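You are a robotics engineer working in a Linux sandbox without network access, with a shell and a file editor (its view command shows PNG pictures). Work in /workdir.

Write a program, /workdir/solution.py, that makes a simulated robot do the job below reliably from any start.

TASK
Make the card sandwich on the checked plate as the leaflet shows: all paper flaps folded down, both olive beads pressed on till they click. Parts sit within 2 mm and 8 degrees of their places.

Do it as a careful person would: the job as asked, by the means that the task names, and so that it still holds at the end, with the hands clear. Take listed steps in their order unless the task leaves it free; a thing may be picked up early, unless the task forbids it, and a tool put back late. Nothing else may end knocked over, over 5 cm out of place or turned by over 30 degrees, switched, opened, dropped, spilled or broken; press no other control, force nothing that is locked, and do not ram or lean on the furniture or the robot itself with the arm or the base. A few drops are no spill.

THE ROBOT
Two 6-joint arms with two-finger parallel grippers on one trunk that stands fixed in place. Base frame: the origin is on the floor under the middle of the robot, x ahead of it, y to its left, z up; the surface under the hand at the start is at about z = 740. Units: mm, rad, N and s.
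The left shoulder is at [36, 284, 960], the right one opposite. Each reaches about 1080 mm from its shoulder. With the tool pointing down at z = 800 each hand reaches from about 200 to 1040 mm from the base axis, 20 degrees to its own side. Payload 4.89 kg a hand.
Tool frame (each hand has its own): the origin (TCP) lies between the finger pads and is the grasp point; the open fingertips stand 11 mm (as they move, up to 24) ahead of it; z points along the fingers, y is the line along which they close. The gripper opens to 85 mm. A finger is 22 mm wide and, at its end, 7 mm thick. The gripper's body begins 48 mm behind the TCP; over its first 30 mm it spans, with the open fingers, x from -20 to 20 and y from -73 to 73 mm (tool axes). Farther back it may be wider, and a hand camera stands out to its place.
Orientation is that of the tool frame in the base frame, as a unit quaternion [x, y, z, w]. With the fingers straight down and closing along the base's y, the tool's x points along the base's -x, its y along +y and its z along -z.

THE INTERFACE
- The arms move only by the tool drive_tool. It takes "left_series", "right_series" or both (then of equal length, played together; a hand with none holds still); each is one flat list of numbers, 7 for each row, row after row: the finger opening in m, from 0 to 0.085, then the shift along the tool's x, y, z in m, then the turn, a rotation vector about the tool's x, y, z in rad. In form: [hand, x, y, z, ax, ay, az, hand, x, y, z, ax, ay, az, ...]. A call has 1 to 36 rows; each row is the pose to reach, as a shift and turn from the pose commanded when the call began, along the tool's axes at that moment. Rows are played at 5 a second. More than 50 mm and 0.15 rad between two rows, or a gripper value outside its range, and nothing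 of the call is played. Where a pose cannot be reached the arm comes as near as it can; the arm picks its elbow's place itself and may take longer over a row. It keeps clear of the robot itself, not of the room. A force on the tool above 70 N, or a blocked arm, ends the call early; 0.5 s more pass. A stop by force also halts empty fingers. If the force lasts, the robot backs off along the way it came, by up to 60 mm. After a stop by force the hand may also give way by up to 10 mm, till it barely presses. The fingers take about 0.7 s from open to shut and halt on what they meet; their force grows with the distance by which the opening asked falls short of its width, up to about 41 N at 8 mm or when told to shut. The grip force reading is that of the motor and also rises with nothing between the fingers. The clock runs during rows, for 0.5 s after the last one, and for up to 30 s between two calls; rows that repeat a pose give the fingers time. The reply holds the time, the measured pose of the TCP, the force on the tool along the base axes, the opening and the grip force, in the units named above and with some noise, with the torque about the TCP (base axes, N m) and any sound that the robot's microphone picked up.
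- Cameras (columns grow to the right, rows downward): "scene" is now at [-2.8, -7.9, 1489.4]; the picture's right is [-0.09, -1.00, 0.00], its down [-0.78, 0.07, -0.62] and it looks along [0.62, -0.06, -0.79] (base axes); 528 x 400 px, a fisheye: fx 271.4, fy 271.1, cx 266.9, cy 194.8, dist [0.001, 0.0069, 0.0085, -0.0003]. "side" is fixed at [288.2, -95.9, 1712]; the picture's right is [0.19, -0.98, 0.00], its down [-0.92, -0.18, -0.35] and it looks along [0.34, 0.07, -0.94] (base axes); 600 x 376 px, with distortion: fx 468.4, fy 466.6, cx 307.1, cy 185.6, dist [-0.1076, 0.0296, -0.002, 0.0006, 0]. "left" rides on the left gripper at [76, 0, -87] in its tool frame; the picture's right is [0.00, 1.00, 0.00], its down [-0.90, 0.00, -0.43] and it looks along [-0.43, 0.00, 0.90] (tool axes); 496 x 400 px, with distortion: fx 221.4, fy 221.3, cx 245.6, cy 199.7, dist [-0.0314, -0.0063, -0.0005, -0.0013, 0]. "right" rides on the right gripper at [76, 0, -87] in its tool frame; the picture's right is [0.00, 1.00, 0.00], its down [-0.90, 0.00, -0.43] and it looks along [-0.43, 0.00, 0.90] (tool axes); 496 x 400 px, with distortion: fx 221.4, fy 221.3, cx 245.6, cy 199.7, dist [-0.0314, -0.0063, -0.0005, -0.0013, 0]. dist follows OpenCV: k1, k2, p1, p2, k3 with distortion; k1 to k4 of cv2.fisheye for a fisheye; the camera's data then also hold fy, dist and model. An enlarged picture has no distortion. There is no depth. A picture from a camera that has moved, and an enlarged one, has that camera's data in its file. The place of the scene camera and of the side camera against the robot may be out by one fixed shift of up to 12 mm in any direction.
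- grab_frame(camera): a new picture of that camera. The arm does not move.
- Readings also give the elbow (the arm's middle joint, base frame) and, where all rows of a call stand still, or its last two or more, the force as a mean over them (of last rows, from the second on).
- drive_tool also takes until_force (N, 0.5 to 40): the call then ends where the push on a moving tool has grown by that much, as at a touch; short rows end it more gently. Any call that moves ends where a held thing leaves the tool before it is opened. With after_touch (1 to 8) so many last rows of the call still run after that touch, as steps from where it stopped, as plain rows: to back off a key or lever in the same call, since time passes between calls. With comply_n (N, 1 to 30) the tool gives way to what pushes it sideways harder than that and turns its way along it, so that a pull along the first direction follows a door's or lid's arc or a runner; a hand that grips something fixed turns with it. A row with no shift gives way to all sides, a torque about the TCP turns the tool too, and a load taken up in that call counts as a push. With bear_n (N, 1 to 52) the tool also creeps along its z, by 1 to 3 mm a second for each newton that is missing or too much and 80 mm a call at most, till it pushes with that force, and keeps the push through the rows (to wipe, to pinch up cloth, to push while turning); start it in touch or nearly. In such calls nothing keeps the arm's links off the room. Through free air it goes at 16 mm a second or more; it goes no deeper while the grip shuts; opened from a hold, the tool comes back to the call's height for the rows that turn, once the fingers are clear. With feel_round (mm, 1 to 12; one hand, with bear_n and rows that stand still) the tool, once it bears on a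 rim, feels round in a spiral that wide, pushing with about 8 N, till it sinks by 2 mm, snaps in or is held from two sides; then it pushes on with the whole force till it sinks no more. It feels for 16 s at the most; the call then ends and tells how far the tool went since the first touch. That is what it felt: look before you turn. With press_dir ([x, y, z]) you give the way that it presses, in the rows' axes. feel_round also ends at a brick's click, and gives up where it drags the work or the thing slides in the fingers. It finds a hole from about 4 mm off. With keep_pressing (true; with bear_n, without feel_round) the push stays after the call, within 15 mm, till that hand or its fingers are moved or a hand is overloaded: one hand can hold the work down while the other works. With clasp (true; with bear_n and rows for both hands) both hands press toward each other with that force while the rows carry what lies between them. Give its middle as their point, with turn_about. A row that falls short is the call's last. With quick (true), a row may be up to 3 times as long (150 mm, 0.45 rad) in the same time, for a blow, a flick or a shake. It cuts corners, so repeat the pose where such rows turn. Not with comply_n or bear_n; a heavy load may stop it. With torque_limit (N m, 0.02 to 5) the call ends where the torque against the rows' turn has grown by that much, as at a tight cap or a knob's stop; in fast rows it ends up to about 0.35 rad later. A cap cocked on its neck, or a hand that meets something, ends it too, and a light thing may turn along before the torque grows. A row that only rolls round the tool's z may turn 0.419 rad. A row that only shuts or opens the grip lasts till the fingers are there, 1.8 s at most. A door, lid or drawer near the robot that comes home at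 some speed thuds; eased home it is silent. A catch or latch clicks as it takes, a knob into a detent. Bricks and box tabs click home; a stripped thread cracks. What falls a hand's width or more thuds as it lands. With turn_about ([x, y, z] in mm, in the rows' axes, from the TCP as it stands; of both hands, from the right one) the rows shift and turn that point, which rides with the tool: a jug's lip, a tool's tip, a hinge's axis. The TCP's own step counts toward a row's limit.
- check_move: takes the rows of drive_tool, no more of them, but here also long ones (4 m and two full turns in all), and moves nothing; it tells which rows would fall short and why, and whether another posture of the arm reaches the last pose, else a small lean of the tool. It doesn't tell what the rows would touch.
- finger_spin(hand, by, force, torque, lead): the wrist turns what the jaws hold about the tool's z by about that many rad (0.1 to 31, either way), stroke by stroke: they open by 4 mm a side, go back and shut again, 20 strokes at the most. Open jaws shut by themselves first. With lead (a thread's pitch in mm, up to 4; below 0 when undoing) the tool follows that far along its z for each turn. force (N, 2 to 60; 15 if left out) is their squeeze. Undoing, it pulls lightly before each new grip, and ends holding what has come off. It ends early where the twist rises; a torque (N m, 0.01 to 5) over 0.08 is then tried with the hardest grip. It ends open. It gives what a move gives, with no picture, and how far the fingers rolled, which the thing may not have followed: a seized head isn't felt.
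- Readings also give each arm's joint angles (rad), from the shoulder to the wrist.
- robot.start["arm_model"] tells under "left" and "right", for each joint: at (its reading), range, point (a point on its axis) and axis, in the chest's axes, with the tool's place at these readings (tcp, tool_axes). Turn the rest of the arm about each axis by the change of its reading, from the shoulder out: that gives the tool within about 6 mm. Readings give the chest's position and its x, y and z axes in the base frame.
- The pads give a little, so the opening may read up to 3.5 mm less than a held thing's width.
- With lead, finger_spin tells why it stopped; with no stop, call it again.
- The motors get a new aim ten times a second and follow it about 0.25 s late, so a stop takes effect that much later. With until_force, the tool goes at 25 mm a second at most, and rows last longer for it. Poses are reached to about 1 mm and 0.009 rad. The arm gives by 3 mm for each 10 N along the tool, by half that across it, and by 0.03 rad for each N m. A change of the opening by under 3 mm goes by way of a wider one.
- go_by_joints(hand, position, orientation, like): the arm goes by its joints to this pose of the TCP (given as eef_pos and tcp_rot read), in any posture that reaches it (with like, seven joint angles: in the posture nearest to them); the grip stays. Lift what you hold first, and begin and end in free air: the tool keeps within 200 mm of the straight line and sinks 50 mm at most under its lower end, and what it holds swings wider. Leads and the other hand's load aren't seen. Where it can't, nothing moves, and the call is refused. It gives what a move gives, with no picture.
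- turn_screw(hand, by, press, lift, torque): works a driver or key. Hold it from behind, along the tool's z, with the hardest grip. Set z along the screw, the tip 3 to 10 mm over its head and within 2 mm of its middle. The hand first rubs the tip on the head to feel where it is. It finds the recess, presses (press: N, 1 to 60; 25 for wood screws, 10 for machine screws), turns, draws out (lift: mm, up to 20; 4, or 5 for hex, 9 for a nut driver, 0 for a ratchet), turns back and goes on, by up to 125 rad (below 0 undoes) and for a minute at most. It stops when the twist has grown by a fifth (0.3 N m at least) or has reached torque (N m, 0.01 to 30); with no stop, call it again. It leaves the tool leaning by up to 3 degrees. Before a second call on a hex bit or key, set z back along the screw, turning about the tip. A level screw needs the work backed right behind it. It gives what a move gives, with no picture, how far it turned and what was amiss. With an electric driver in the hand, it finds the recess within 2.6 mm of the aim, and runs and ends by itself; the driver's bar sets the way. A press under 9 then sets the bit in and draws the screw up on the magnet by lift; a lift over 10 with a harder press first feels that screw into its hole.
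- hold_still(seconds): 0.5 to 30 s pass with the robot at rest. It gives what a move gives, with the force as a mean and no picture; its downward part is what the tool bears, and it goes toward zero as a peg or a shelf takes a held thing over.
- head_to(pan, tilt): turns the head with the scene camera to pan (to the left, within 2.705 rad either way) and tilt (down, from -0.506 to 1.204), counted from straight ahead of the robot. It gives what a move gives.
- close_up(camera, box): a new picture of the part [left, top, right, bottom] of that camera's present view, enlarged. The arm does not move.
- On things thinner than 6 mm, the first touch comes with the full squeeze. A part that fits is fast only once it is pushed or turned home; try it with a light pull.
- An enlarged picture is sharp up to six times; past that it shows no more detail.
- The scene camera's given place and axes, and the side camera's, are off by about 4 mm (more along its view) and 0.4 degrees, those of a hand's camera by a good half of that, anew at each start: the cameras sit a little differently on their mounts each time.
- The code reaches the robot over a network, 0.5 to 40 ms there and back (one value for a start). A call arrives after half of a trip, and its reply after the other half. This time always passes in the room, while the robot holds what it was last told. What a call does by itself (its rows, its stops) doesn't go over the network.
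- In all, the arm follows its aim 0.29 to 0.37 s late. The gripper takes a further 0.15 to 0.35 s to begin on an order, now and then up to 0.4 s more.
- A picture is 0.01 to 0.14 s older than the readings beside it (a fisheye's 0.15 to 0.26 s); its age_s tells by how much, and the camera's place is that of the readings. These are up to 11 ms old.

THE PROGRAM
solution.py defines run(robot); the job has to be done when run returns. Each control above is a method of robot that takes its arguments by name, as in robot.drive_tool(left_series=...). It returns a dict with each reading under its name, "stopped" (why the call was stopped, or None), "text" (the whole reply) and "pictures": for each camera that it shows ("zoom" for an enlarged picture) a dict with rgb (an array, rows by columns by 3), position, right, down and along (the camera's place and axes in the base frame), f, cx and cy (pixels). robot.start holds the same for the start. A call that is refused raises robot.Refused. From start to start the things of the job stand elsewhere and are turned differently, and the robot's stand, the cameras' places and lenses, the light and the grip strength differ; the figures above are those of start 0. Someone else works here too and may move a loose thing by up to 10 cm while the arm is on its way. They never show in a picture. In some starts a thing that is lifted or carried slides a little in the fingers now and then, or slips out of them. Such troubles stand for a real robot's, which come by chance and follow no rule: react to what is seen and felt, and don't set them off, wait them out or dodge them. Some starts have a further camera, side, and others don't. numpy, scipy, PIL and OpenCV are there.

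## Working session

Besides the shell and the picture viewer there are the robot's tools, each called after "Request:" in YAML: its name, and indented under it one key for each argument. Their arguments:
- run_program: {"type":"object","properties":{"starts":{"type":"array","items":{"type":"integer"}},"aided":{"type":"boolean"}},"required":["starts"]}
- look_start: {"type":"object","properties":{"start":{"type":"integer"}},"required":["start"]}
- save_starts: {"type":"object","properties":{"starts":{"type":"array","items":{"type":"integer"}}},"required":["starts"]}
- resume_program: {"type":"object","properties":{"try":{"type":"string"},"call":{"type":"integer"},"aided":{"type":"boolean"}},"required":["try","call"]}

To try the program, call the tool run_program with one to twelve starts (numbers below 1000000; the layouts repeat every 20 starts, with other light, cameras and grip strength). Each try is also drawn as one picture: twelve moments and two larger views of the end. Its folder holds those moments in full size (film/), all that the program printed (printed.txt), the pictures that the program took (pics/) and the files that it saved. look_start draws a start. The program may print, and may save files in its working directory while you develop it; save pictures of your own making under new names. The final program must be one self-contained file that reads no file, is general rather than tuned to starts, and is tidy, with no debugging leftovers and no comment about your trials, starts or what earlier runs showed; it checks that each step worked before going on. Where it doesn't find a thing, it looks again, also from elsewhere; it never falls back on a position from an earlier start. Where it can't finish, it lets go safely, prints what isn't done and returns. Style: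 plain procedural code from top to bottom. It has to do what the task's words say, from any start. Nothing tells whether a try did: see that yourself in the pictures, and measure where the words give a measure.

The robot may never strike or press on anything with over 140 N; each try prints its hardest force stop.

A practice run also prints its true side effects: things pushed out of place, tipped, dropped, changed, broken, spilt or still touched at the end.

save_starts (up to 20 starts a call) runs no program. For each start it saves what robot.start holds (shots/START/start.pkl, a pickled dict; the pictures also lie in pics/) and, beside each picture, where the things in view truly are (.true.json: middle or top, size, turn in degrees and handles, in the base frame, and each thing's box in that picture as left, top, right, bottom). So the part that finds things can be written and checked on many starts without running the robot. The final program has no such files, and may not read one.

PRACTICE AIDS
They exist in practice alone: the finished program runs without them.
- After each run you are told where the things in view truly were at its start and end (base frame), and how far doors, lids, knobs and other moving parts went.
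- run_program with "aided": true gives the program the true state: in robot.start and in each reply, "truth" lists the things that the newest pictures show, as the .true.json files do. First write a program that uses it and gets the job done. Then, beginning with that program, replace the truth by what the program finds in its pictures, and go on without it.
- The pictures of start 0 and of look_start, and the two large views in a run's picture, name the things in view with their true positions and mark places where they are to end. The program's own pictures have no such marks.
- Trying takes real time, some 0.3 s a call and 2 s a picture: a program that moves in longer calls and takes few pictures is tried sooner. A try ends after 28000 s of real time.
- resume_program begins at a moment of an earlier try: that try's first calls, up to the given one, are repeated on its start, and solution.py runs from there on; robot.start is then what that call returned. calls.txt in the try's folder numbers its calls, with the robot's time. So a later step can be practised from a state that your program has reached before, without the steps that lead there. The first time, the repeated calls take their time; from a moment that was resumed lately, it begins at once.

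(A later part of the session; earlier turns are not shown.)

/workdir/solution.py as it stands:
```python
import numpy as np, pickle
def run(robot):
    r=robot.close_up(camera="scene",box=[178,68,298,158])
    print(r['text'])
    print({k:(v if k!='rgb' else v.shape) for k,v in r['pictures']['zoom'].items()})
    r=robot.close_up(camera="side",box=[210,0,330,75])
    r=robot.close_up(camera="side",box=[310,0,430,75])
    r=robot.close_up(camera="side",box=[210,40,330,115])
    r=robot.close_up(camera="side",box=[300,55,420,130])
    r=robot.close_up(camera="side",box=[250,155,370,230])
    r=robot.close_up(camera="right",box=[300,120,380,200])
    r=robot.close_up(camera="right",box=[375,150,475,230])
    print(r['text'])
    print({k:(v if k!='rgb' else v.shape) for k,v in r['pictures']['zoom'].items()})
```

Request:
run_program:
  starts: [0]
  aided: true

```text
start 0: the program ran to its end; ended at 0 s after 8 calls; force stops 0; side effects: none; picture: runs/002_start0/film.png
truly, at the start (base frame, mm): pale bread tile middle [557.0, 115.0, 767.0], turned -90.0 degrees; punched lettuce card middle [733.0, -265.0, 766.0], turned -86.0 degrees; punched ham card middle [733.0, 195.0, 766.0], turned -96.0 degrees; punched cheese card middle [733.0, -160.0, 766.0], turned -82.0 degrees; punched onion card middle [645.0, -265.0, 766.0], turned -93.0 degrees; dark bread tile middle [557.0, -185.0, 767.0], turned -90.0 degrees; punched bacon card middle [645.0, 90.0, 766.0], turned -86.0 degrees; punched tomato card middle [733.0, 90.0, 766.0], turned -96.0 degrees; punched egg card middle [645.0, 195.0, 766.0], turned -82.0 degrees; seeded bread tile middle [645.0, -160.0, 767.0], turned -90.0 degrees; olive bead middle [626.0, 281.0, 750.0],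 turned 24.0 degrees; olive bead middle [487.0, -132.0, 750.0], turned 170.0 degrees; dark bread tile right flap middle [557.0, -216.0, 775.0], turned to 67.0 degrees (shut 180.0, open 0.0); dark bread tile near flap middle [524.0, -185.0, 775.0], turned to 60.0 degrees (shut 180.0, open 0.0); dark bread tile far flap middle [590.0, -185.0, 775.0], turned to 64.0 degrees (shut 180.0, open 0.0); dark bread tile left flap middle [557.0, -154.0, 775.0], turned to 70.0 degrees (shut 180.0, open 0.0)
truly, at the end (base frame, mm): pale bread tile middle [557.0, 115.0, 767.0], turned -90.0 degrees; punched lettuce card middle [733.0, -265.0, 766.0], turned -86.0 degrees; punched ham card middle [733.0, 195.0, 766.0], turned -96.0 degrees; punched cheese card middle [733.0, -160.0, 766.0], turned -82.0 degrees; punched onion card middle [645.0, -265.0, 766.0], turned -93.0 degrees; dark bread tile middle [557.0, -185.0, 767.0], turned -90.0 degrees; punched bacon card middle [645.0, 90.0, 766.0], turned -86.0 degrees; punched tomato card middle [733.0, 90.0, 766.0], turned -96.0 degrees; punched egg card middle [645.0, 195.0, 766.0], turned -82.0 degrees; seeded bread tile middle [645.0, -160.0, 767.0], turned -90.0 degrees; olive bead middle [626.0, 281.0, 750.0], turned 24.0 degrees; olive bead middle [487.0, -132.0, 750.0], turned 170.0 degrees; dark bread tile right flap middle [557.0, -216.0, 775.0], turned to 67.0 degrees (shut 180.0, open 0.0); dark bread tile near flap middle [524.0, -185.0, 775.0], turned to 60.0 degrees (shut 180.0, open 0.0); dark bread tile far flap middle [590.0, -185.0, 775.0], turned to 64.0 degrees (shut 180.0, open 0.0); dark bread tile left flap middle [557.0, -154.0, 775.0], turned to 70.0 degrees (shut 180.0, open 0.0)
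truly, parts that move: dark bread tile right flap turns from 180 (shut) to 0 (open) degrees: 67 at the start, 67 to 67 on the way, 67 at the end; dark bread tile near flap turns from 180 (shut) to 0 (open) degrees: 60 at the start, 60 to 60 on the way, 60 at the end; dark bread tile far flap turns from 180 (shut) to 0 (open) degrees: 64 at the start, 64 to 64 on the way, 64 at the end; dark bread tile left flap turns from 180 (shut) to 0 (open) degrees: 70 at the start, 70 to 70 on the way, 70 at the end
3.95 times; it has an f, cx and cy of its own
{'position': array([  -2.8,   -7.9, 1489.4]), 'right': array([-0.0939, -0.9956,  0.    ]), 'down': array([-0.782 ,  0.0738, -0.6189]), 'along': array([ 0.6162, -0.0582, -0.7854]), 'f': 1072.1, 'cx': 394.5, 'cy': 618.8, 'age_s': 0.171, 'rgb': (528, 528, 3)}
4.47 times; it has an f, cx and cy of its own
{'position': array([ 470. , -317.7, 1081.5]), 'right': array([1.2e-03, 1.0e+00, 3.0e-04]), 'down': array([ 0.9024, -0.0012,  0.4308]), 'along': array([ 4.308e-01, -1.000e-04, -9.024e-01]), 'f': 989.1, 'cx': -586.4, 'cy': 242.2, 'age_s': 0.073, 'rgb': (394, 496, 3)}
```

```bash
cd /workdir; ls -R runs | head -50; cat runs/002_start0/calls.txt; cat > dev/mont.py <<'E'
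import sys
from PIL import Image, ImageDraw
def mont(files,out,cols=3,scale=1.0):
    ims=[Image.open(f).convert('RGB') for f in files]
    ims=[i.resize((int(i.width*scale),int(i.height*scale)),Image.LANCZOS) for i in ims]
    w=max(i.width for i in ims);h=max(i.height for i in ims)
    W=Image.new('RGB',(w*cols,h*((len(ims)+cols-1)//cols)))
    for k,i in enumerate(ims):
        ImageDraw.Draw(i).text((2,2),files[k].split('/')[-1],fill=(255,0,255))
        W.paste(i,((k%cols)*w,(k//cols)*h))
    W.save(out)
if __name__=='__main__':
    mont(sys.argv[3:],'/workdir/dev/m.png',int(sys.argv[1]),float(sys.argv[2]))
E
python3 dev/mont.py 3 1 runs/002_start0/pics/*zoom*.png
```

```text
runs:
002_start0

runs/002_start0:
calls.txt
film
film.png
pics
printed.txt
solution.py

runs/002_start0/film:
00_0s.png
01_0s.png
02_0s.png
03_0s.png
04_0s.png
05_0s.png
06_0s.png
07_0s.png
08_0s.png
09_0s.png
10_0s.png
11_0s.png

runs/002_start0/pics:
000_left.json
000_left.png
000_right.json
000_right.png
000_scene.json
000_scene.png
000_side.json
000_side.png
001_zoom.json
001_zoom.png
002_zoom.json
002_zoom.png
003_zoom.json
003_zoom.png
004_zoom.json
004_zoom.png
005_zoom.json
005_zoom.png
006_zoom.json
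006_zoom.png
007_zoom.json
007_zoom.png
008_zoom.json
008_zoom.png
1 0.0 s close_up
2 0.1 s close_up
3 0.1 s close_up
4 0.1 s close_up
5 0.1 s close_up
6 0.1 s close_up
7 0.1 s close_up
8 0.1 s close_up
```

View /workdir/dev/m.png

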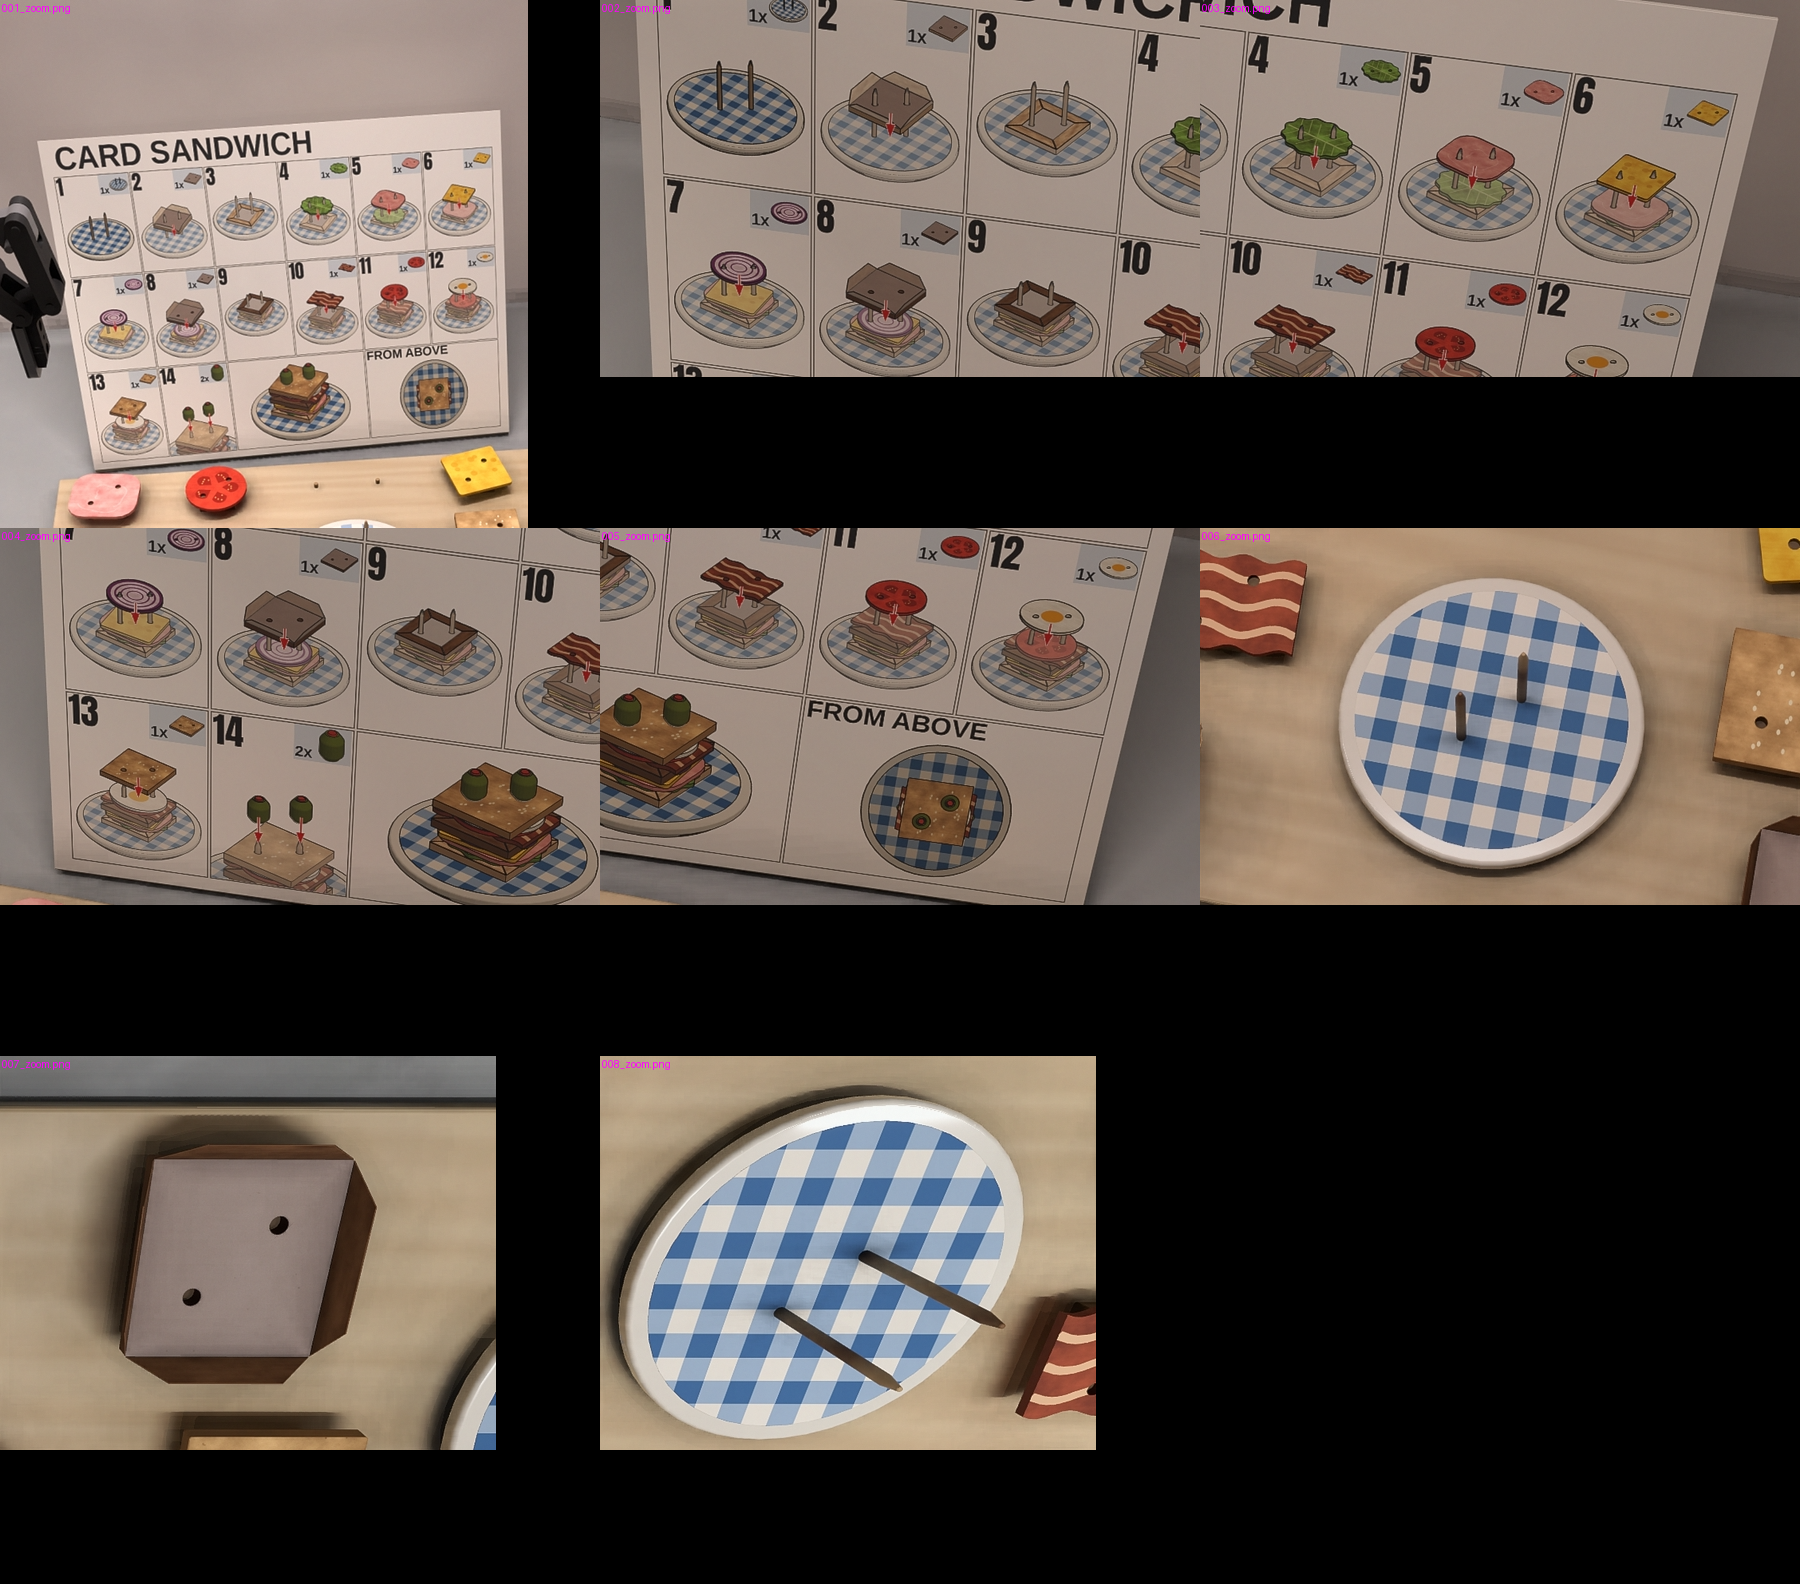

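```bash
cd /workdir; cat > dev/lib0.py <<'E'
import numpy as np, pickle, cv2, time, os
from scipy.spatial.transform import Rotation as Rot
LAST={}
def note(r):
    LAST.update({k:v for k,v in r.items() if k!='pictures'}); return r
def pose(h):
    return np.array(LAST[h+'_eef_pos'],float), Rot.from_quat(LAST[h+'_tcp_rot']).as_matrix()
DOWN=np.diag([-1.,1,-1])
def ori(yaw=0,pitch=0,roll=0):
    return Rot.from_euler('z',yaw,degrees=True).as_matrix()@DOWN@Rot.from_euler('yx',[pitch,roll],degrees=True).as_matrix()
GRIP={'left':85,'right':85}
def rows_to(h,p,R,g,step=40,astep=0.13,hold=0):
    p0,R0=pose(h)
    d=R0.T@(np.array(p,float)-p0); w=Rot.from_matrix(R0.T@R).as_rotvec()
    n=int(max(1,np.ceil(np.linalg.norm(d)/step),np.ceil(np.linalg.norm(w)/astep)))
    rows=[[g/1000,*(d*k/n/1000),*(w*k/n)] for k in range(1,n+1)]
    return rows+[rows[-1]]*hold
def move(robot,h,p,R=None,g=None,step=40,hold=0,**kw):
    if g is not None: GRIP[h]=g
    if R is None: R=pose(h)[1]
    while True:
        rows=rows_to(h,p,R,GRIP[h],step,hold=hold)
        r=note(robot.drive_tool(**{h+'_series':[float(x) for row in rows[:36] for x in row]},**kw))
        if len(rows)<=36 or r['stopped']: return r
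def proj(c,P):
    d=np.atleast_2d(P)-c['position']
    q=np.stack([d@c['right'],d@c['down'],d@c['along']],1)
    K=np.array([[c['f'],0,c['cx']],[0,c.get('fy',c['f']),c['cy']],[0,0,1]])
    if c.get('model')=='fisheye':
        return cv2.fisheye.projectPoints(q[None],np.zeros(3),np.zeros(3),K,np.array(c['dist']))[0].reshape(-1,2)
    return cv2.projectPoints(q,np.zeros(3),np.zeros(3),K,np.array(c.get('dist',np.zeros(5)),float))[0].reshape(-1,2)
CAMP=np.array([76,0,-87.]); CAMA=np.array([-.43,0,.9028])
def camnow(robot,h):
    p,R=pose(h); c=dict(robot.start['pictures'].get(h) or dict(f=221.4,cx=245.6,cy=199.7))
    c.update(position=p+R@CAMP,right=R@[0,1,0],down=R@[-.9028,0,-.43],along=R@CAMA); return c
def zoom(robot,h,P,half):
    c=camnow(robot,h) if h in('left','right') else robot.start['pictures'][h]
    u,v=proj(c,np.array(P,float))[0]
    s=half*c['f']/((np.array(P)-c['position'])@c['along'])
    return robot.close_up(camera=h,box=[int(u-s),int(v-s*.8),int(u+s),int(v+s*.8)])['pictures']['zoom']
def view(robot,h,P,R,dist,**k):
    return move(robot,h,np.array(P)-R@(CAMP+CAMA*dist),R,**k)
def truth(r,name):
    return [t for t in r['truth'] if name in t['name']]
E
cat dev/lib0.py > solution.py; cat >> solution.py <<'E'
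def run(robot):
    print(os.getcwd(), os.path.exists('/workdir/dev'))
    note(robot.start)
    print(type(robot.start['truth']), str(robot.start['truth'])[:300])
    t=time.time()
    r=view(robot,'right',[487,-132,750],ori(0,0),220); print(r['text'],list(r['pictures']),time.time()-t); print(list(r))
    zoom(robot,'right',[487,-132,750],30)
    zoom(robot,'right',[557,-185,767],50)
    r=view(robot,'right',[520,-150,760],ori(0,-40),260,hold=2); print(r['text'])
    zoom(robot,'right',[487,-132,750],30)
    zoom(robot,'right',[557,-185,767],50)
    zoom(robot,'right',[620,-35,780],70)
    zoom(robot,'right',[645,-265,767],50)
    r=view(robot,'right',[620,-35,790],ori(0,-30),230,hold=2); print(r['right_eef_pos'],np.array([620,-35,790])-ori(0,-30)@(CAMP+CAMA*230))
    robot.grab_frame(camera='right')
    zoom(robot,'right',[620,-35,790],50)
    zoom(robot,'right',[760,-35,760],70)
    zoom(robot,'right',[733,90,766],50)
    print(time.time()-t)
E
```

```text
(no output)
```

Request:
run_program:
  starts: [0]
  aided: true

```text
start 0: the program ran to its end; ended at 7 s after 13 calls; force stops 0; side effects: none; picture: runs/003_start0/film.png
truly, at the start (base frame, mm): pale bread tile middle [557.0, 115.0, 767.0], turned -90.0 degrees; punched lettuce card middle [733.0, -265.0, 766.0], turned -86.0 degrees; punched ham card middle [733.0, 195.0, 766.0], turned -96.0 degrees; punched cheese card middle [733.0, -160.0, 766.0], turned -82.0 degrees; punched onion card middle [645.0, -265.0, 766.0], turned -93.0 degrees; dark bread tile middle [557.0, -185.0, 767.0], turned -90.0 degrees; punched bacon card middle [645.0, 90.0, 766.0], turned -86.0 degrees; punched tomato card middle [733.0, 90.0, 766.0], turned -96.0 degrees; punched egg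 card middle [645.0, 195.0, 766.0], turned -82.0 degrees; seeded bread tile middle [645.0, -160.0, 767.0], turned -90.0 degrees; olive bead middle [626.0, 281.0, 750.0], turned 24.0 degrees; olive bead middle [487.0, -132.0, 750.0], turned 170.0 degrees; dark bread tile right flap middle [557.0, -216.0, 775.0], turned to 67.0 degrees (shut 180.0, open 0.0); dark bread tile near flap middle [524.0, -185.0, 775.0], turned to 60.0 degrees (shut 180.0, open 0.0); dark bread tile far flap middle [590.0, -185.0, 775.0], turned to 64.0 degrees (shut 180.0, open 0.0); dark bread tile left flap middle [557.0, -154.0, 775.0], turned to 70.0 degrees (shut 180.0, open 0.0)
truly, at the end (base frame, mm): pale bread tile middle [557.0, 115.0, 767.0], turned -90.0 degrees; punched lettuce card middle [733.0, -265.0, 766.0], turned -86.0 degrees; punched ham card middle [733.0, 195.0, 766.0], turned -96.0 degrees; punched cheese card middle [733.0, -160.0, 766.0], turned -82.0 degrees; punched onion card middle [645.0, -265.0, 766.0], turned -93.0 degrees; dark bread tile middle [557.0, -185.0, 767.0], turned -90.0 degrees; punched bacon card middle [645.0, 90.0, 766.0], turned -86.0 degrees; punched tomato card middle [733.0, 90.0, 766.0], turned -96.0 degrees; punched egg card middle [645.0, 195.0, 766.0], turned -82.0 degrees; seeded bread tile middle [645.0, -160.0, 767.0], turned -90.0 degrees; olive bead middle [626.0, 281.0, 750.0], turned 24.0 degrees; olive bead middle [487.0, -132.0, 750.0], turned 170.0 degrees; checked plate middle [615.0, -35.0, 786.0], turned -90.0 degrees; dark bread tile left flap middle [557.0, -154.0, 775.0], turned to 70.0 degrees (shut 180.0, open 0.0); pale bread tile right flap middle [557.0, 84.0, 775.0], turned to 67.0 degrees (shut 180.0, open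 0.0); sandwich parts board middle [645.0, -35.0, 752.0], turned -90.0 degrees
truly, parts that move: dark bread tile right flap turns from 180 (shut) to 0 (open) degrees: 67 at the start, 67 to 67 on the way, 67 at the end; dark bread tile near flap turns from 180 (shut) to 0 (open) degrees: 60 at the start, 60 to 60 on the way, 60 at the end; dark bread tile far flap turns from 180 (shut) to 0 (open) degrees: 64 at the start, 64 to 64 on the way, 64 at the end; dark bread tile left flap turns from 180 (shut) to 0 (open) degrees: 70 at the start, 70 to 70 on the way, 70 at the end; pale bread tile right flap turns from 180 (shut) to 0 (open) degrees: 67 at the start, 67 to 67 on the way, 67 at the end
start0 True
<class 'list'> [{'name': 'pale bread tile', 'centre': [557.0, 115.0, 767.0], 'size': [57.0, 60.0, 6.0], 'yaw': -90.0, 'tilt': 0, 'foot_top_z': [764.0, 770.0]}, {'name': 'punched lettuce card', 'centre': [733.0, -265.0, 766.0], 'size': [69.0, 60.0, 3.0], 'yaw': -86.0, 'tilt': 0, 'foot_top_z': [764.0, 767.0]}, {'nam
clock: 2.1
left_eef_pos: [523.3, 201.2, 1088.9]
left_tcp_rot: [0.0, 1.0, 0.0, 0.0]
left_force: [0.3, 1.0, -0.2]
left_ft_torque: [-0.02, 0.0, -0.03]
left_opening: 85.1
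left_grasp_force: 0.1
left_joint angles: [0.176, 0.014, 0.0, 1.695, 1.709, 1.571, 0.178]
left_elbow: [65.1, 412.7, 1384.3]
right_eef_pos: [468.6, -131.3, 861.2]
right_tcp_rot: [0.0, 1.0, -0.001, 0.0]
right_force: [0.0, -0.2, 0.0]
right_ft_torque: [-0.02, 0.01, 0.03]
right_opening: 85.2
right_grasp_force: 0.1
right_joint angles: [0.346, 0.234, 0.0, 2.098, 2.332, 1.573, 0.344]
right_elbow: [150.3, -378.5, 1373.2]
right joints allow a turn about the tool's z of: [2.618, -3.316]
chest position: [0.0, 0.2, 960.0]
chest axes: [[1.0, 0.0, 0.0], [0.0, 1.0, -0.0001], [0.0, 0.0001, 1.0]]
head pan, tilt: [-0.094, 0.904] [] 0.9138615131378174
['stopped', 'text', 'clock', 'left_eef_pos', 'left_tcp_rot', 'left_force', 'left_ft_torque', 'left_opening', 'left_grasp_force', 'left_joint angles', 'left_elbow', 'right_eef_pos', 'right_tcp_rot', 'right_force', 'right_ft_torque', 'right_opening', 'right_grasp_force', 'right_joint angles', 'right_elbow', "right joints allow a turn about the tool's z of", 'chest position', 'chest axes', 'head pan, tilt', 'truth', 'pictures']
clock: 4.4
left_eef_pos: [523.3, 201.1, 1088.9]
left_tcp_rot: [0.0, 1.0, 0.0, 0.0]
left_force: [0.3, 0.3, 0.1]
left_mean force: [-0.11, -0.12, -0.31]
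left_ft_torque: [0.0, -0.02, 0.0]
left_opening: 85.1
left_grasp_force: 0.1
left_joint angles: [0.176, 0.014, 0.0, 1.695, 1.709, 1.571, 0.178]
left_elbow: [65.1, 412.7, 1384.3]
right_eef_pos: [397.2, -151.4, 851.0]
right_tcp_rot: [-0.002, 0.939, 0.001, 0.343]
right_force: [0.0, -0.4, -0.6]
right_mean force: [-0.6, -0.25, 1.02]
right_ft_torque: [-0.02, 0.03, 0.0]
right_opening: 85.2
right_grasp_force: 0.0
right_joint angles: [0.55, 0.328, 0.0, 2.618, 3.569, 1.913, 0.435]
right_elbow: [176.9, -340.5, 1362.3]
right joints allow a turn about the tool's z of: [2.618, -3.491]
chest position: [0.0, 0.1, 960.0]
chest axes: [[1.0, 0.0, 0.0], [0.0, 1.0, 0.0], [0.0, 0.0, 1.0]]
head pan, tilt: [-0.094, 0.904]
[539.5, -35.5, 883.1] [539.84601825 -35.         883.03076881]
6.922070741653442
```

```bash
cd /workdir; python3 dev/mont.py 4 1 $(ls runs/003_start0/pics/*.png | grep -v 000_)
```

```text
(no output)
```

View /workdir/dev/m.png

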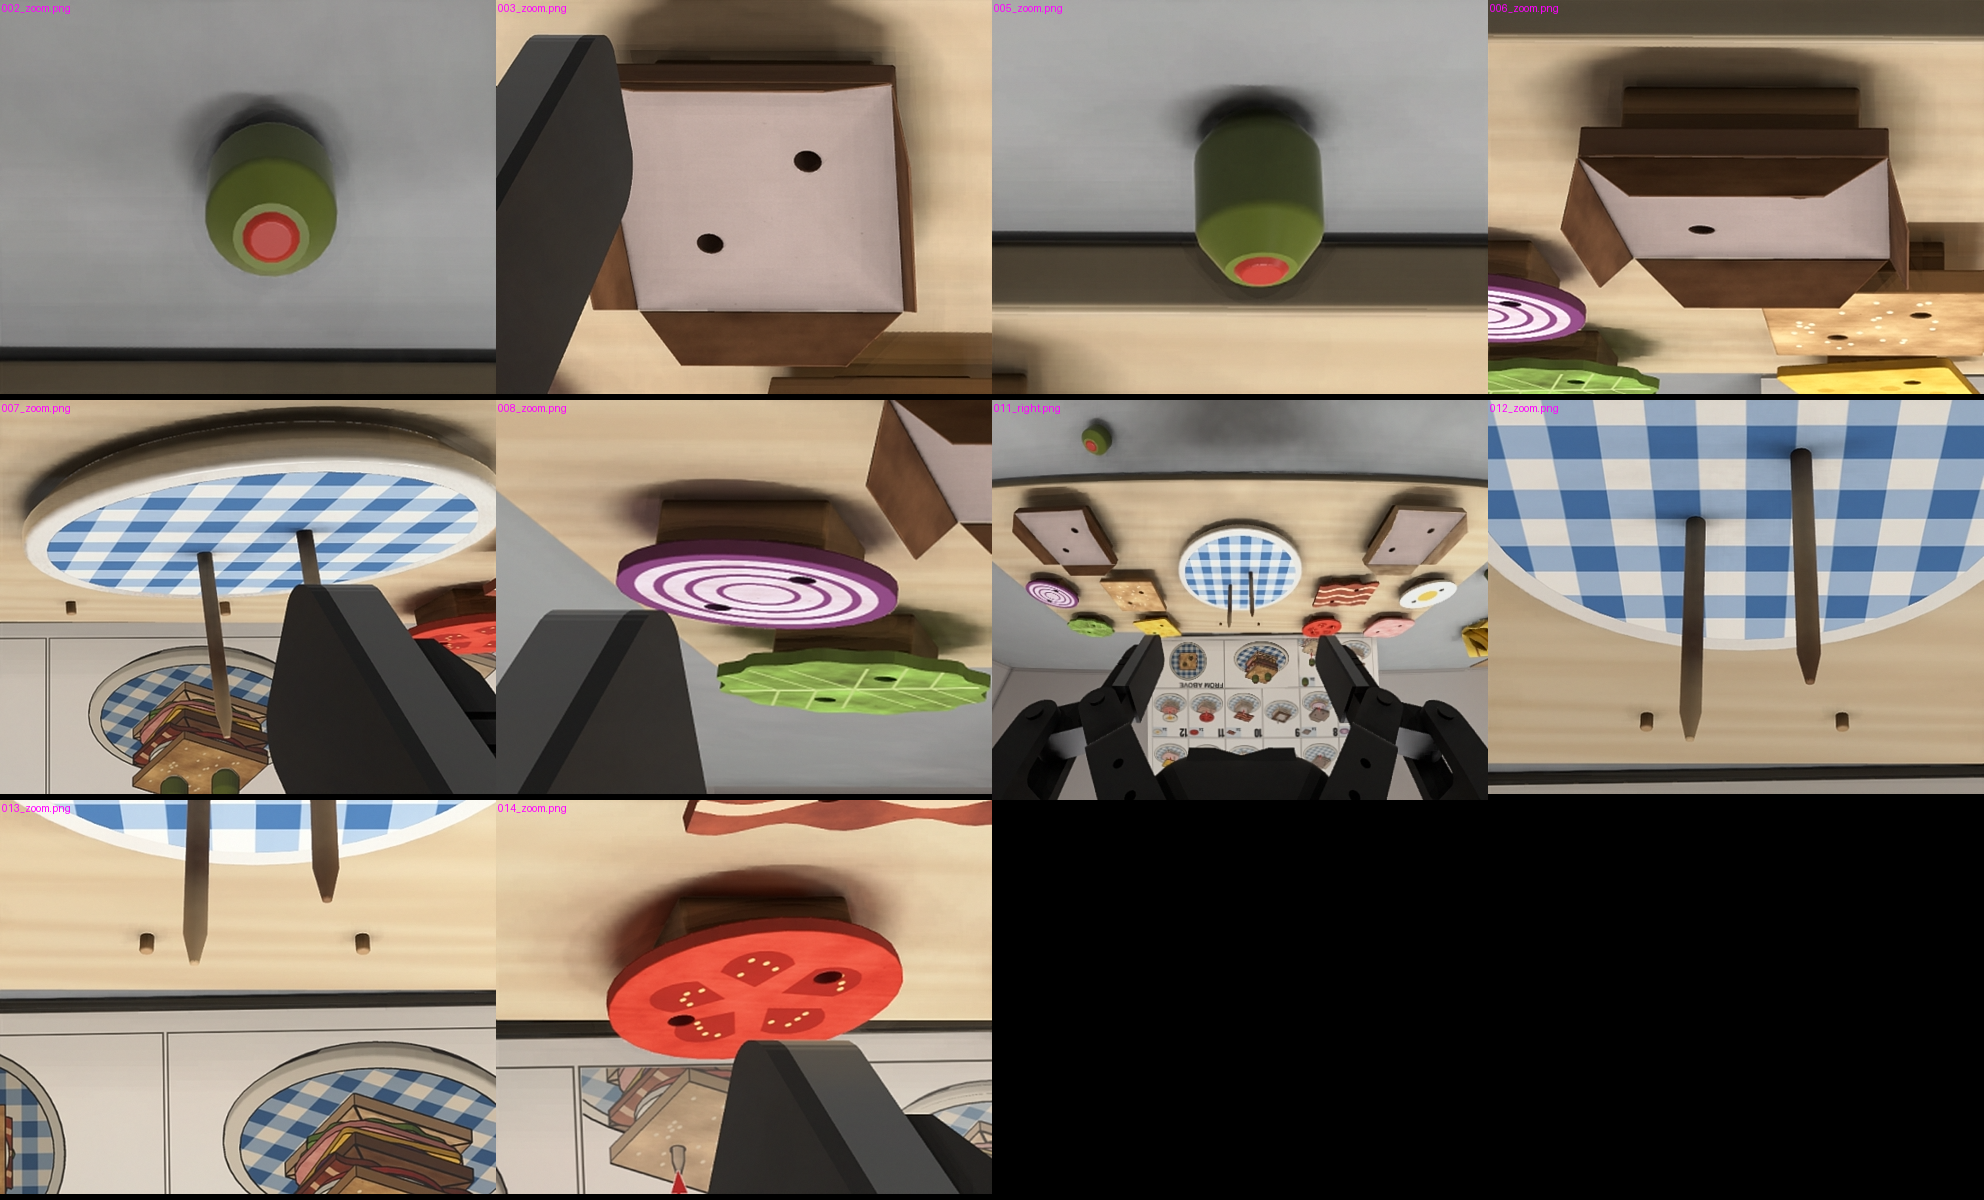

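```bash
cd /workdir; cat dev/lib0.py > solution.py; cat >> solution.py <<'E'
def run(robot):
    note(robot.start)
    D=[]
    off=np.array(truth(robot.start,'seeded')[0]['centre'])-[645,-160,767]
    PL=np.array([615,-35,762.])+off
    seen={}
    for h,s in (('right',-1),('left',1)):
        o='left' if h=='right' else 'right'
        move(robot,o,[450,-s*420,1000],ori())
        for yaw,pitch,roll,dist in [(0,20,0,220),(-s*80,0,0,230),(-s*40,-20,0,230),(0,-20,0,260),(s*50,0,0,230),(0,0,0,330)]:
            r=view(robot,h,PL,ori(yaw,pitch,roll),dist,hold=2)
            z=zoom(robot,h,PL+[0,0,10],80)
            D.append((h,'plate',dict(LAST),z))
        for t in robot.start['truth']:
            if 'flap' in t['name'] or 'napkin' in t['name'] or (t['centre'][1]-PL[1])*s<0: continue
            r=view(robot,h,t['centre'],ori(0,0,0),230,hold=1)
            z=zoom(robot,h,t['centre'],55)
            D.append((h,t['name'],dict(LAST),z))
            for q in r['truth']: seen[q['name']]=q
        move(robot,h,pose(h)[0]+[0,0,100],ori())
    for k in seen:
        if 'bread' not in k and 'punched' not in k: print(seen[k])
    pickle.dump(D,open('D.pkl','wb'))
E
```

```text
(no output)
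```

Request:
run_program:
  starts: [0]
  aided: true

```text
start 0: the program ran to its end; ended at 61 s after 52 calls; force stops 0; side effects: none; picture: runs/004_start0/film.png
truly, at the start (base frame, mm): pale bread tile middle [557.0, 115.0, 767.0], turned -90.0 degrees; punched lettuce card middle [733.0, -265.0, 766.0], turned -86.0 degrees; punched ham card middle [733.0, 195.0, 766.0], turned -96.0 degrees; punched cheese card middle [733.0, -160.0, 766.0], turned -82.0 degrees; punched onion card middle [645.0, -265.0, 766.0], turned -93.0 degrees; dark bread tile middle [557.0, -185.0, 767.0], turned -90.0 degrees; punched bacon card middle [645.0, 90.0, 766.0], turned -86.0 degrees; punched tomato card middle [733.0, 90.0, 766.0], turned -96.0 degrees; punched egg card middle [645.0, 195.0, 766.0], turned -82.0 degrees; seeded bread tile middle [645.0, -160.0, 767.0], turned -90.0 degrees; olive bead middle [626.0, 281.0, 750.0], turned 24.0 degrees; olive bead middle [487.0, -132.0, 750.0], turned 170.0 degrees; dark bread tile right flap middle [557.0, -216.0, 775.0], turned to 67.0 degrees (shut 180.0, open 0.0); dark bread tile near flap middle [524.0, -185.0, 775.0], turned to 60.0 degrees (shut 180.0, open 0.0); dark bread tile far flap middle [590.0, -185.0, 775.0], turned to 64.0 degrees (shut 180.0, open 0.0); dark bread tile left flap middle [557.0, -154.0, 775.0], turned to 70.0 degrees (shut 180.0, open 0.0)
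truly, at the end (base frame, mm): pale bread tile middle [557.0, 115.0, 767.0], turned -90.0 degrees; punched lettuce card middle [733.0, -265.0, 766.0], turned -86.0 degrees; punched ham card middle [733.0, 195.0, 766.0], turned -96.0 degrees; punched cheese card middle [733.0, -160.0, 766.0], turned -82.0 degrees; punched onion card middle [645.0, -265.0, 766.0], turned -93.0 degrees; dark bread tile middle [557.0, -185.0, 767.0], turned -90.0 degrees; punched bacon card middle [645.0, 90.0, 766.0], turned -86.0 degrees; punched tomato card middle [733.0, 90.0, 766.0], turned -96.0 degrees; punched egg card middle [645.0, 195.0, 766.0], turned -82.0 degrees; seeded bread tile middle [645.0, -160.0, 767.0], turned -90.0 degrees; olive bead middle [626.0, 281.0, 750.0], turned 24.0 degrees; olive bead middle [487.0, -132.0, 750.0], turned 170.0 degrees; pale bread tile left flap middle [557.0, 146.0, 775.0], turned to 70.0 degrees (shut 180.0, open 0.0); pale bread tile far flap middle [589.0, 115.0, 775.0], turned to 64.0 degrees (shut 180.0, open 0.0); pale bread tile near flap middle [524.0, 115.0, 775.0], turned to 60.0 degrees (shut 180.0, open 0.0); pale bread tile right flap middle [557.0, 84.0, 775.0], turned to 67.0 degrees (shut 180.0, open 0.0)
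truly, parts that move: dark bread tile right flap turns from 180 (shut) to 0 (open) degrees: 67 at the start, 67 to 67 on the way, 67 at the end; dark bread tile near flap turns from 180 (shut) to 0 (open) degrees: 60 at the start, 60 to 60 on the way, 60 at the end; dark bread tile far flap turns from 180 (shut) to 0 (open) degrees: 64 at the start, 64 to 64 on the way, 64 at the end; dark bread tile left flap turns from 180 (shut) to 0 (open) degrees: 70 at the start, 70 to 70 on the way, 70 at the end; pale bread tile right flap turns from 180 (shut) to 0 (open) degrees: 67 at the start, 67 to 67 on the way, 67 at the end; pale bread tile far flap turns from 180 (shut) to 0 (open) degrees: 64 at the start, 64 to 64 on the way, 64 at the end; pale bread tile near flap turns from 180 (shut) to 0 (open) degrees: 60 at the start, 60 to 60 on the way, 60 at the end; pale bread tile left flap turns from 180 (shut) to 0 (open) degrees: 70 at the start, 70 to 70 on the way, 70 at the end
{'name': 'olive bead', 'centre': [487.0, -132.0, 750.0], 'size': [16.0, 16.0, 20.0], 'yaw': 170.0, 'tilt': 0, 'foot_top_z': [740.0, 760.0]}
{'name': 'sandwich parts board', 'centre': [645.0, -35.0, 752.0], 'size': [560.0, 260.0, 24.0], 'yaw': -90.0, 'tilt': 0, 'foot_top_z': [740.0, 764.0]}
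```

```bash
cd /workdir; ls runs/004_start0/; python3 dev/mont.py 6 0.66 $(ls runs/004_start0/pics/*.png | grep -v 000_)
```

```text
D.pkl
calls.txt
film
film.png
pics
printed.txt
solution.py
```

View /workdir/dev/m.png

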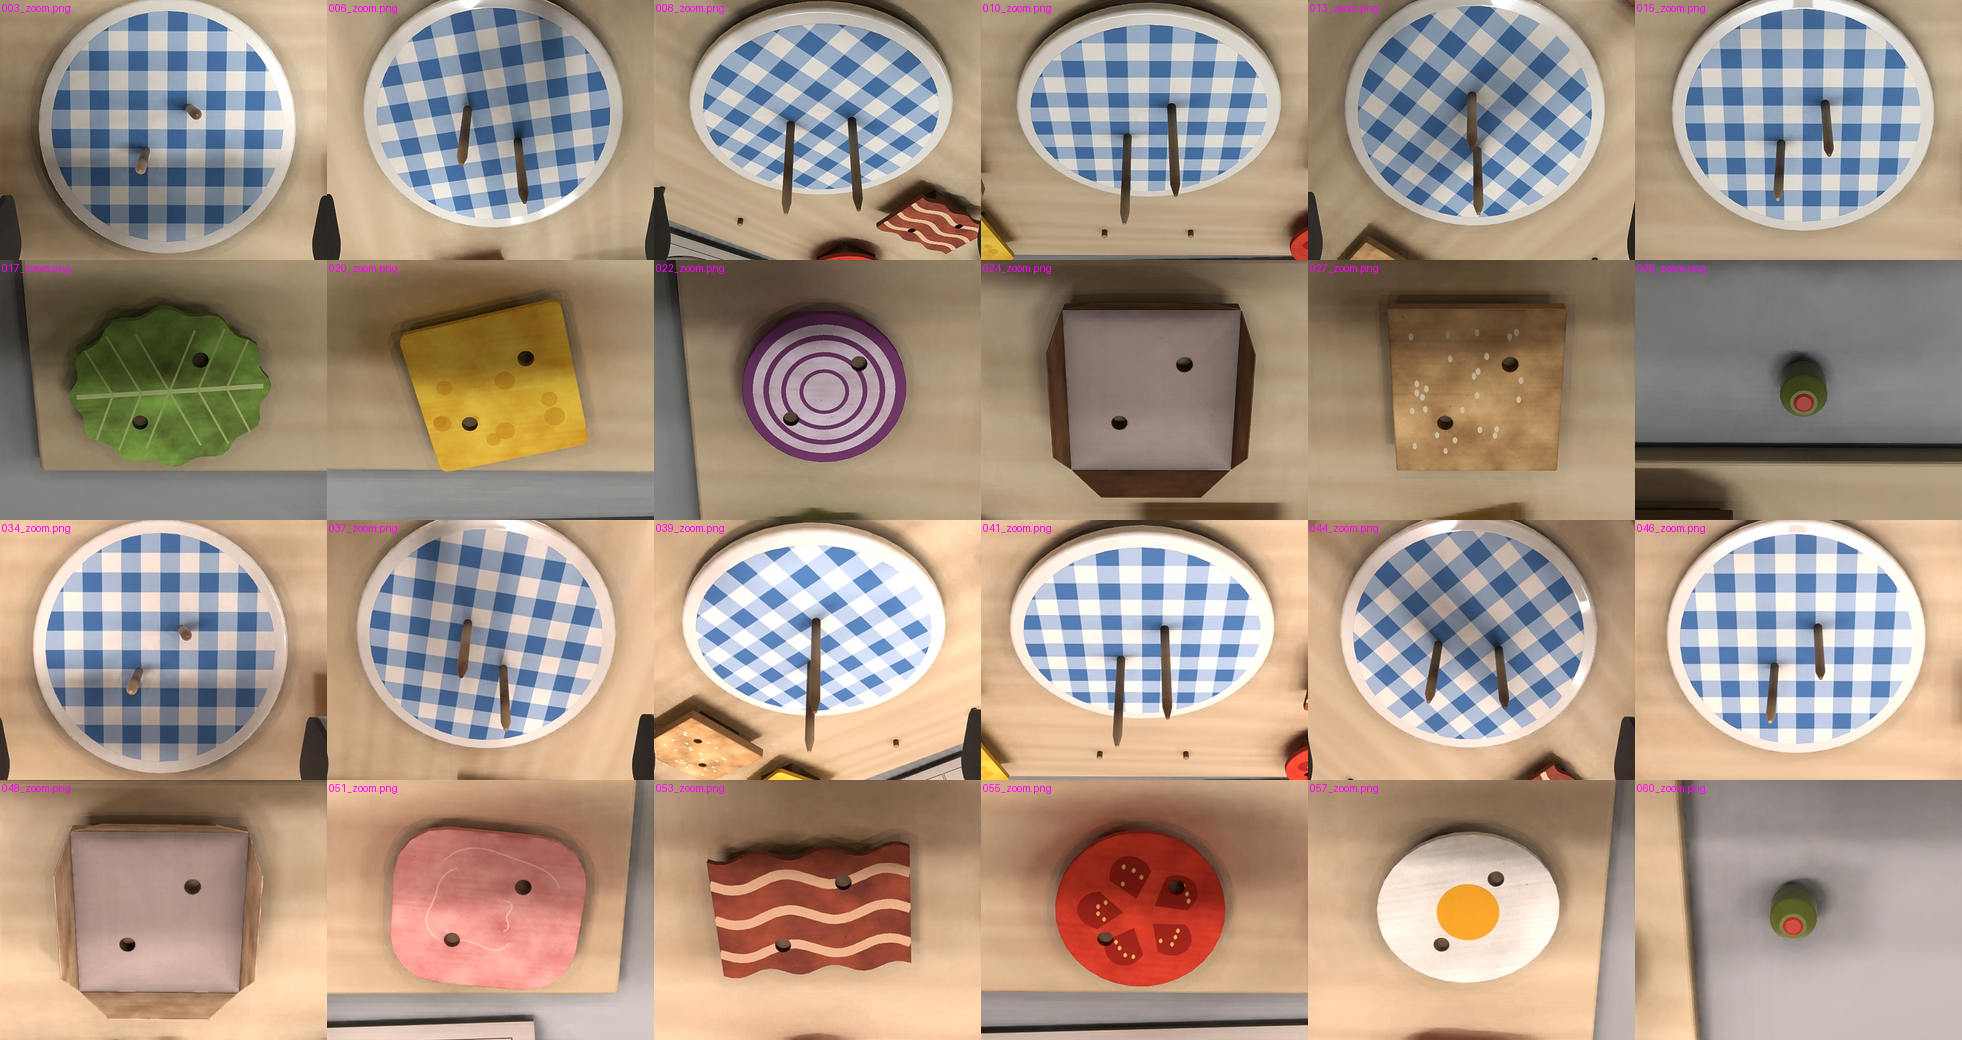

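```bash
cd /workdir; cat > dev/cal0.py <<'E'
import numpy as np,pickle,cv2,sys
from scipy.spatial.transform import Rotation as Rot
from scipy.optimize import least_squares
from scipy import ndimage as ndi
np.set_printoptions(precision=3,suppress=True,linewidth=160)
D=pickle.load(open(sys.argv[1],'rb'))
def cam(z,fix=np.zeros(6)):
    R=np.stack([z['right'],z['down'],z['along']],1); R=Rot.from_matrix(R).as_matrix()
    return dict(rgb=z['rgb'],p=z['position']+R@fix[:3],R=R@Rot.from_rotvec(fix[3:]).as_matrix(),f=z['f'],c=np.array([z['cx'],z['cy']]))
def proj(c,P):
    q=(P-c['p'])@c['R']; return q[...,:2]/q[...,2:]*c['f']+c['c']
def back(c,uv,z):
    d=np.concatenate([(uv-c['c'])/c['f'],np.ones(uv.shape[:-1]+(1,))],-1)@c['R'].T
    return c['p']+d*((z-c['p'][2])/d[...,2:])
def samp(img,uv):
    return ndi.map_coordinates(img,[uv[...,1],uv[...,0]],order=1,cval=np.nan)
def rz(a): return Rot.from_euler('z',a).as_matrix()
def edges(c,pl,pitch):
    rgb=c['rgb'].astype(float); b=rgb[...,0]
    pts=[];nn=[]
    for i in range(-5,6):
        for j in np.arange(-5.5,6):
            if np.hypot(i,j)<5.4:
                pts+= [[i,j,0],[j,i,0]]; nn+=[[1,0,0],[0,1,0]]
    pts=np.array(pts);nn=np.array(nn,float)
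    s=np.linspace(-3,3,61); t=np.linspace(-2.5,2.5,7)
    L=pts[:,None,None]*pitch+nn[:,None,None]*s[:,None,None]+nn[:,None,None,[1,0,2]]*t[:,None]
    W=L@rz(pl[3]).T+pl[:3]
    uv=proj(c,W)
    pr=samp(b,uv).mean(2)
    bl=samp(rgb[...,2],uv)
    ok=bl.min((1,2))>0.6*bl.max((1,2))
    g=np.abs(ndi.gaussian_filter1d(pr,3,order=1,axis=1))
    g=np.clip(g-0.4*g.max(1,keepdims=True),0,None)
    e=(g*s).sum(1)/g.sum(1)
    ok&=np.isfinite(e)
    return proj(c,(pts*pitch+nn*e[:,None])[ok]@rz(pl[3]).T+pl[:3]),pts[ok],nn[ok]
def ortho(c,P,half,res):
    a=np.arange(-half,half+1e-6,res); X,Y=np.meshgrid(a,a,indexing='ij')
    uv=proj(c,np.stack([X+P[0],Y+P[1],X*0+P[2]],-1)).astype('f4')
    return cv2.remap(c['rgb'],uv[...,0],uv[...,1],cv2.INTER_LINEAR)
FIX={}
for h in('right','left'):
    obs=[]
    for hh,n,L,z in D:
        if hh!=h or n!='plate':continue
        c=cam(z); rgb=c['rgb'].astype(float)
        Rt=Rot.from_quat(L[h+'_tcp_rot']).as_matrix()
        print(Rt.T@(c['p']-L[h+'_eef_pos']),(Rt.T@c['R']).T.ravel())
        m=(rgb[...,2]-rgb[...,0])/(rgb[...,2]+rgb[...,0]+1)>0.1
        m=ndi.binary_opening(m,iterations=2)
        v,u=np.nonzero(m); P=back(c,np.stack([u,v],1),762)
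        (x,y),r=cv2.minEnclosingCircle(P[:,:2].astype('f4'))
        obs.append((z,*edges(c,np.array([x,y,762,0]),r/6)))
    def res(x):
        out=[]
        for z,uv,pts,nn in obs:
            P=(back(cam(z,x[:6]),uv,x[8])-x[6:9])@rz(x[9])
            out.append(((P-pts*x[10])*nn).sum(1))
        return np.concatenate(out)
    s=least_squares(res,np.r_[np.zeros(6),x,y,762,0,9.7],loss='soft_l1',f_scale=.1,x_scale='jac')
    print(h,s.x,np.median(abs(s.fun)),len(s.fun), [len(o[1]) for o in obs]); FIX[h]=s.x[:6]
ims=[]
for h,n,L,z in D:
    if n=='plate' or 'bead' in n: continue
    t=[t for t in L['truth'] if t['name']==n][0]
    P=np.array([*t['centre'][:2],t['foot_top_z'][1]])
    o=ortho(cam(z,FIX[h]),P,39,0.2); 
    for k in range(-30,31,10):
        i=int(round((k+39)/.2)); o[i,::4]=(0,0,255); o[::4,i]=(0,0,255)
    ims.append(o)
cv2.imwrite('dev/m.png',np.vstack([np.hstack(ims[:5]),np.hstack(ims[5:])])[...,::-1])
# pin side view
h,n,L,z=D[3]; c=cam(z,FIX[h]); ims=[]
for x0,y0 in((615-12,-35+12),(615+12,-35-12)):
    Z,Y=np.meshgrid(np.arange(830,755,-.1),np.arange(-10,10,.1),indexing='ij')
    uv=proj(c,np.stack([Z*0+x0,Y+y0,Z],-1)).astype('f4'); o=cv2.remap(c['rgb'],uv[...,0],uv[...,1],cv2.INTER_LINEAR)
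    o[::100,::4]=(255,0,0);o[::4,100]=(255,0,0);ims.append(o)
cv2.imwrite('dev/m2.png',np.hstack(ims)[...,::-1])
E
python3 dev/cal0.py runs/004_start0/D.pkl
```

```text
[ 75.375  -0.279 -86.724] [-0.002  1.    -0.001 -0.903 -0.002 -0.43  -0.43  -0.     0.903]
[ 75.768  -0.118 -86.638] [-0.002  1.    -0.001 -0.903 -0.003 -0.43  -0.43  -0.     0.903]
[ 75.874  -0.105 -86.332] [-0.002  1.     0.001 -0.902 -0.002 -0.432 -0.432 -0.002  0.902]
[ 75.694  -0.377 -86.361] [-0.001  1.    -0.    -0.903 -0.001 -0.43  -0.43  -0.     0.903]
[ 75.519   0.403 -86.465] [-0.003  1.    -0.001 -0.902 -0.003 -0.431 -0.431 -0.001  0.902]
[ 75.327  -0.024 -86.551] [-0.001  1.     0.    -0.903 -0.001 -0.43  -0.43  -0.     0.903]
right [ -0.886  -0.782   0.476  -0.004  -0.001  -0.003 615.202 -34.859 765.507  -0.001   9.795] 0.07488629519007041 949 [168, 158, 150, 154, 156, 163]
[ 75.35   -0.278 -86.394] [-0.002  1.    -0.001 -0.903 -0.002 -0.431 -0.431  0.     0.903]
[ 75.458   0.407 -86.271] [-0.001  1.    -0.    -0.903 -0.001 -0.429 -0.429 -0.     0.903]
[ 76.116   0.36  -86.113] [-0.002  1.    -0.001 -0.902 -0.002 -0.432 -0.432 -0.     0.902]
[ 75.684   0.023 -86.284] [-0.002  1.     0.001 -0.903 -0.001 -0.431 -0.431 -0.001  0.903]
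[ 75.757   0.084 -86.278] [-0.002  1.     0.001 -0.903 -0.002 -0.43  -0.43  -0.002  0.903]
[ 75.573  -0.146 -86.05 ] [-0.     1.    -0.001 -0.902 -0.001 -0.431 -0.431  0.001  0.902]
left [  3.001  -0.835  -1.731  -0.001  -0.002  -0.003 615.306 -34.772 765.419  -0.001   9.854] 0.07289882608872489 960 [169, 160, 156, 155, 157, 163]
```

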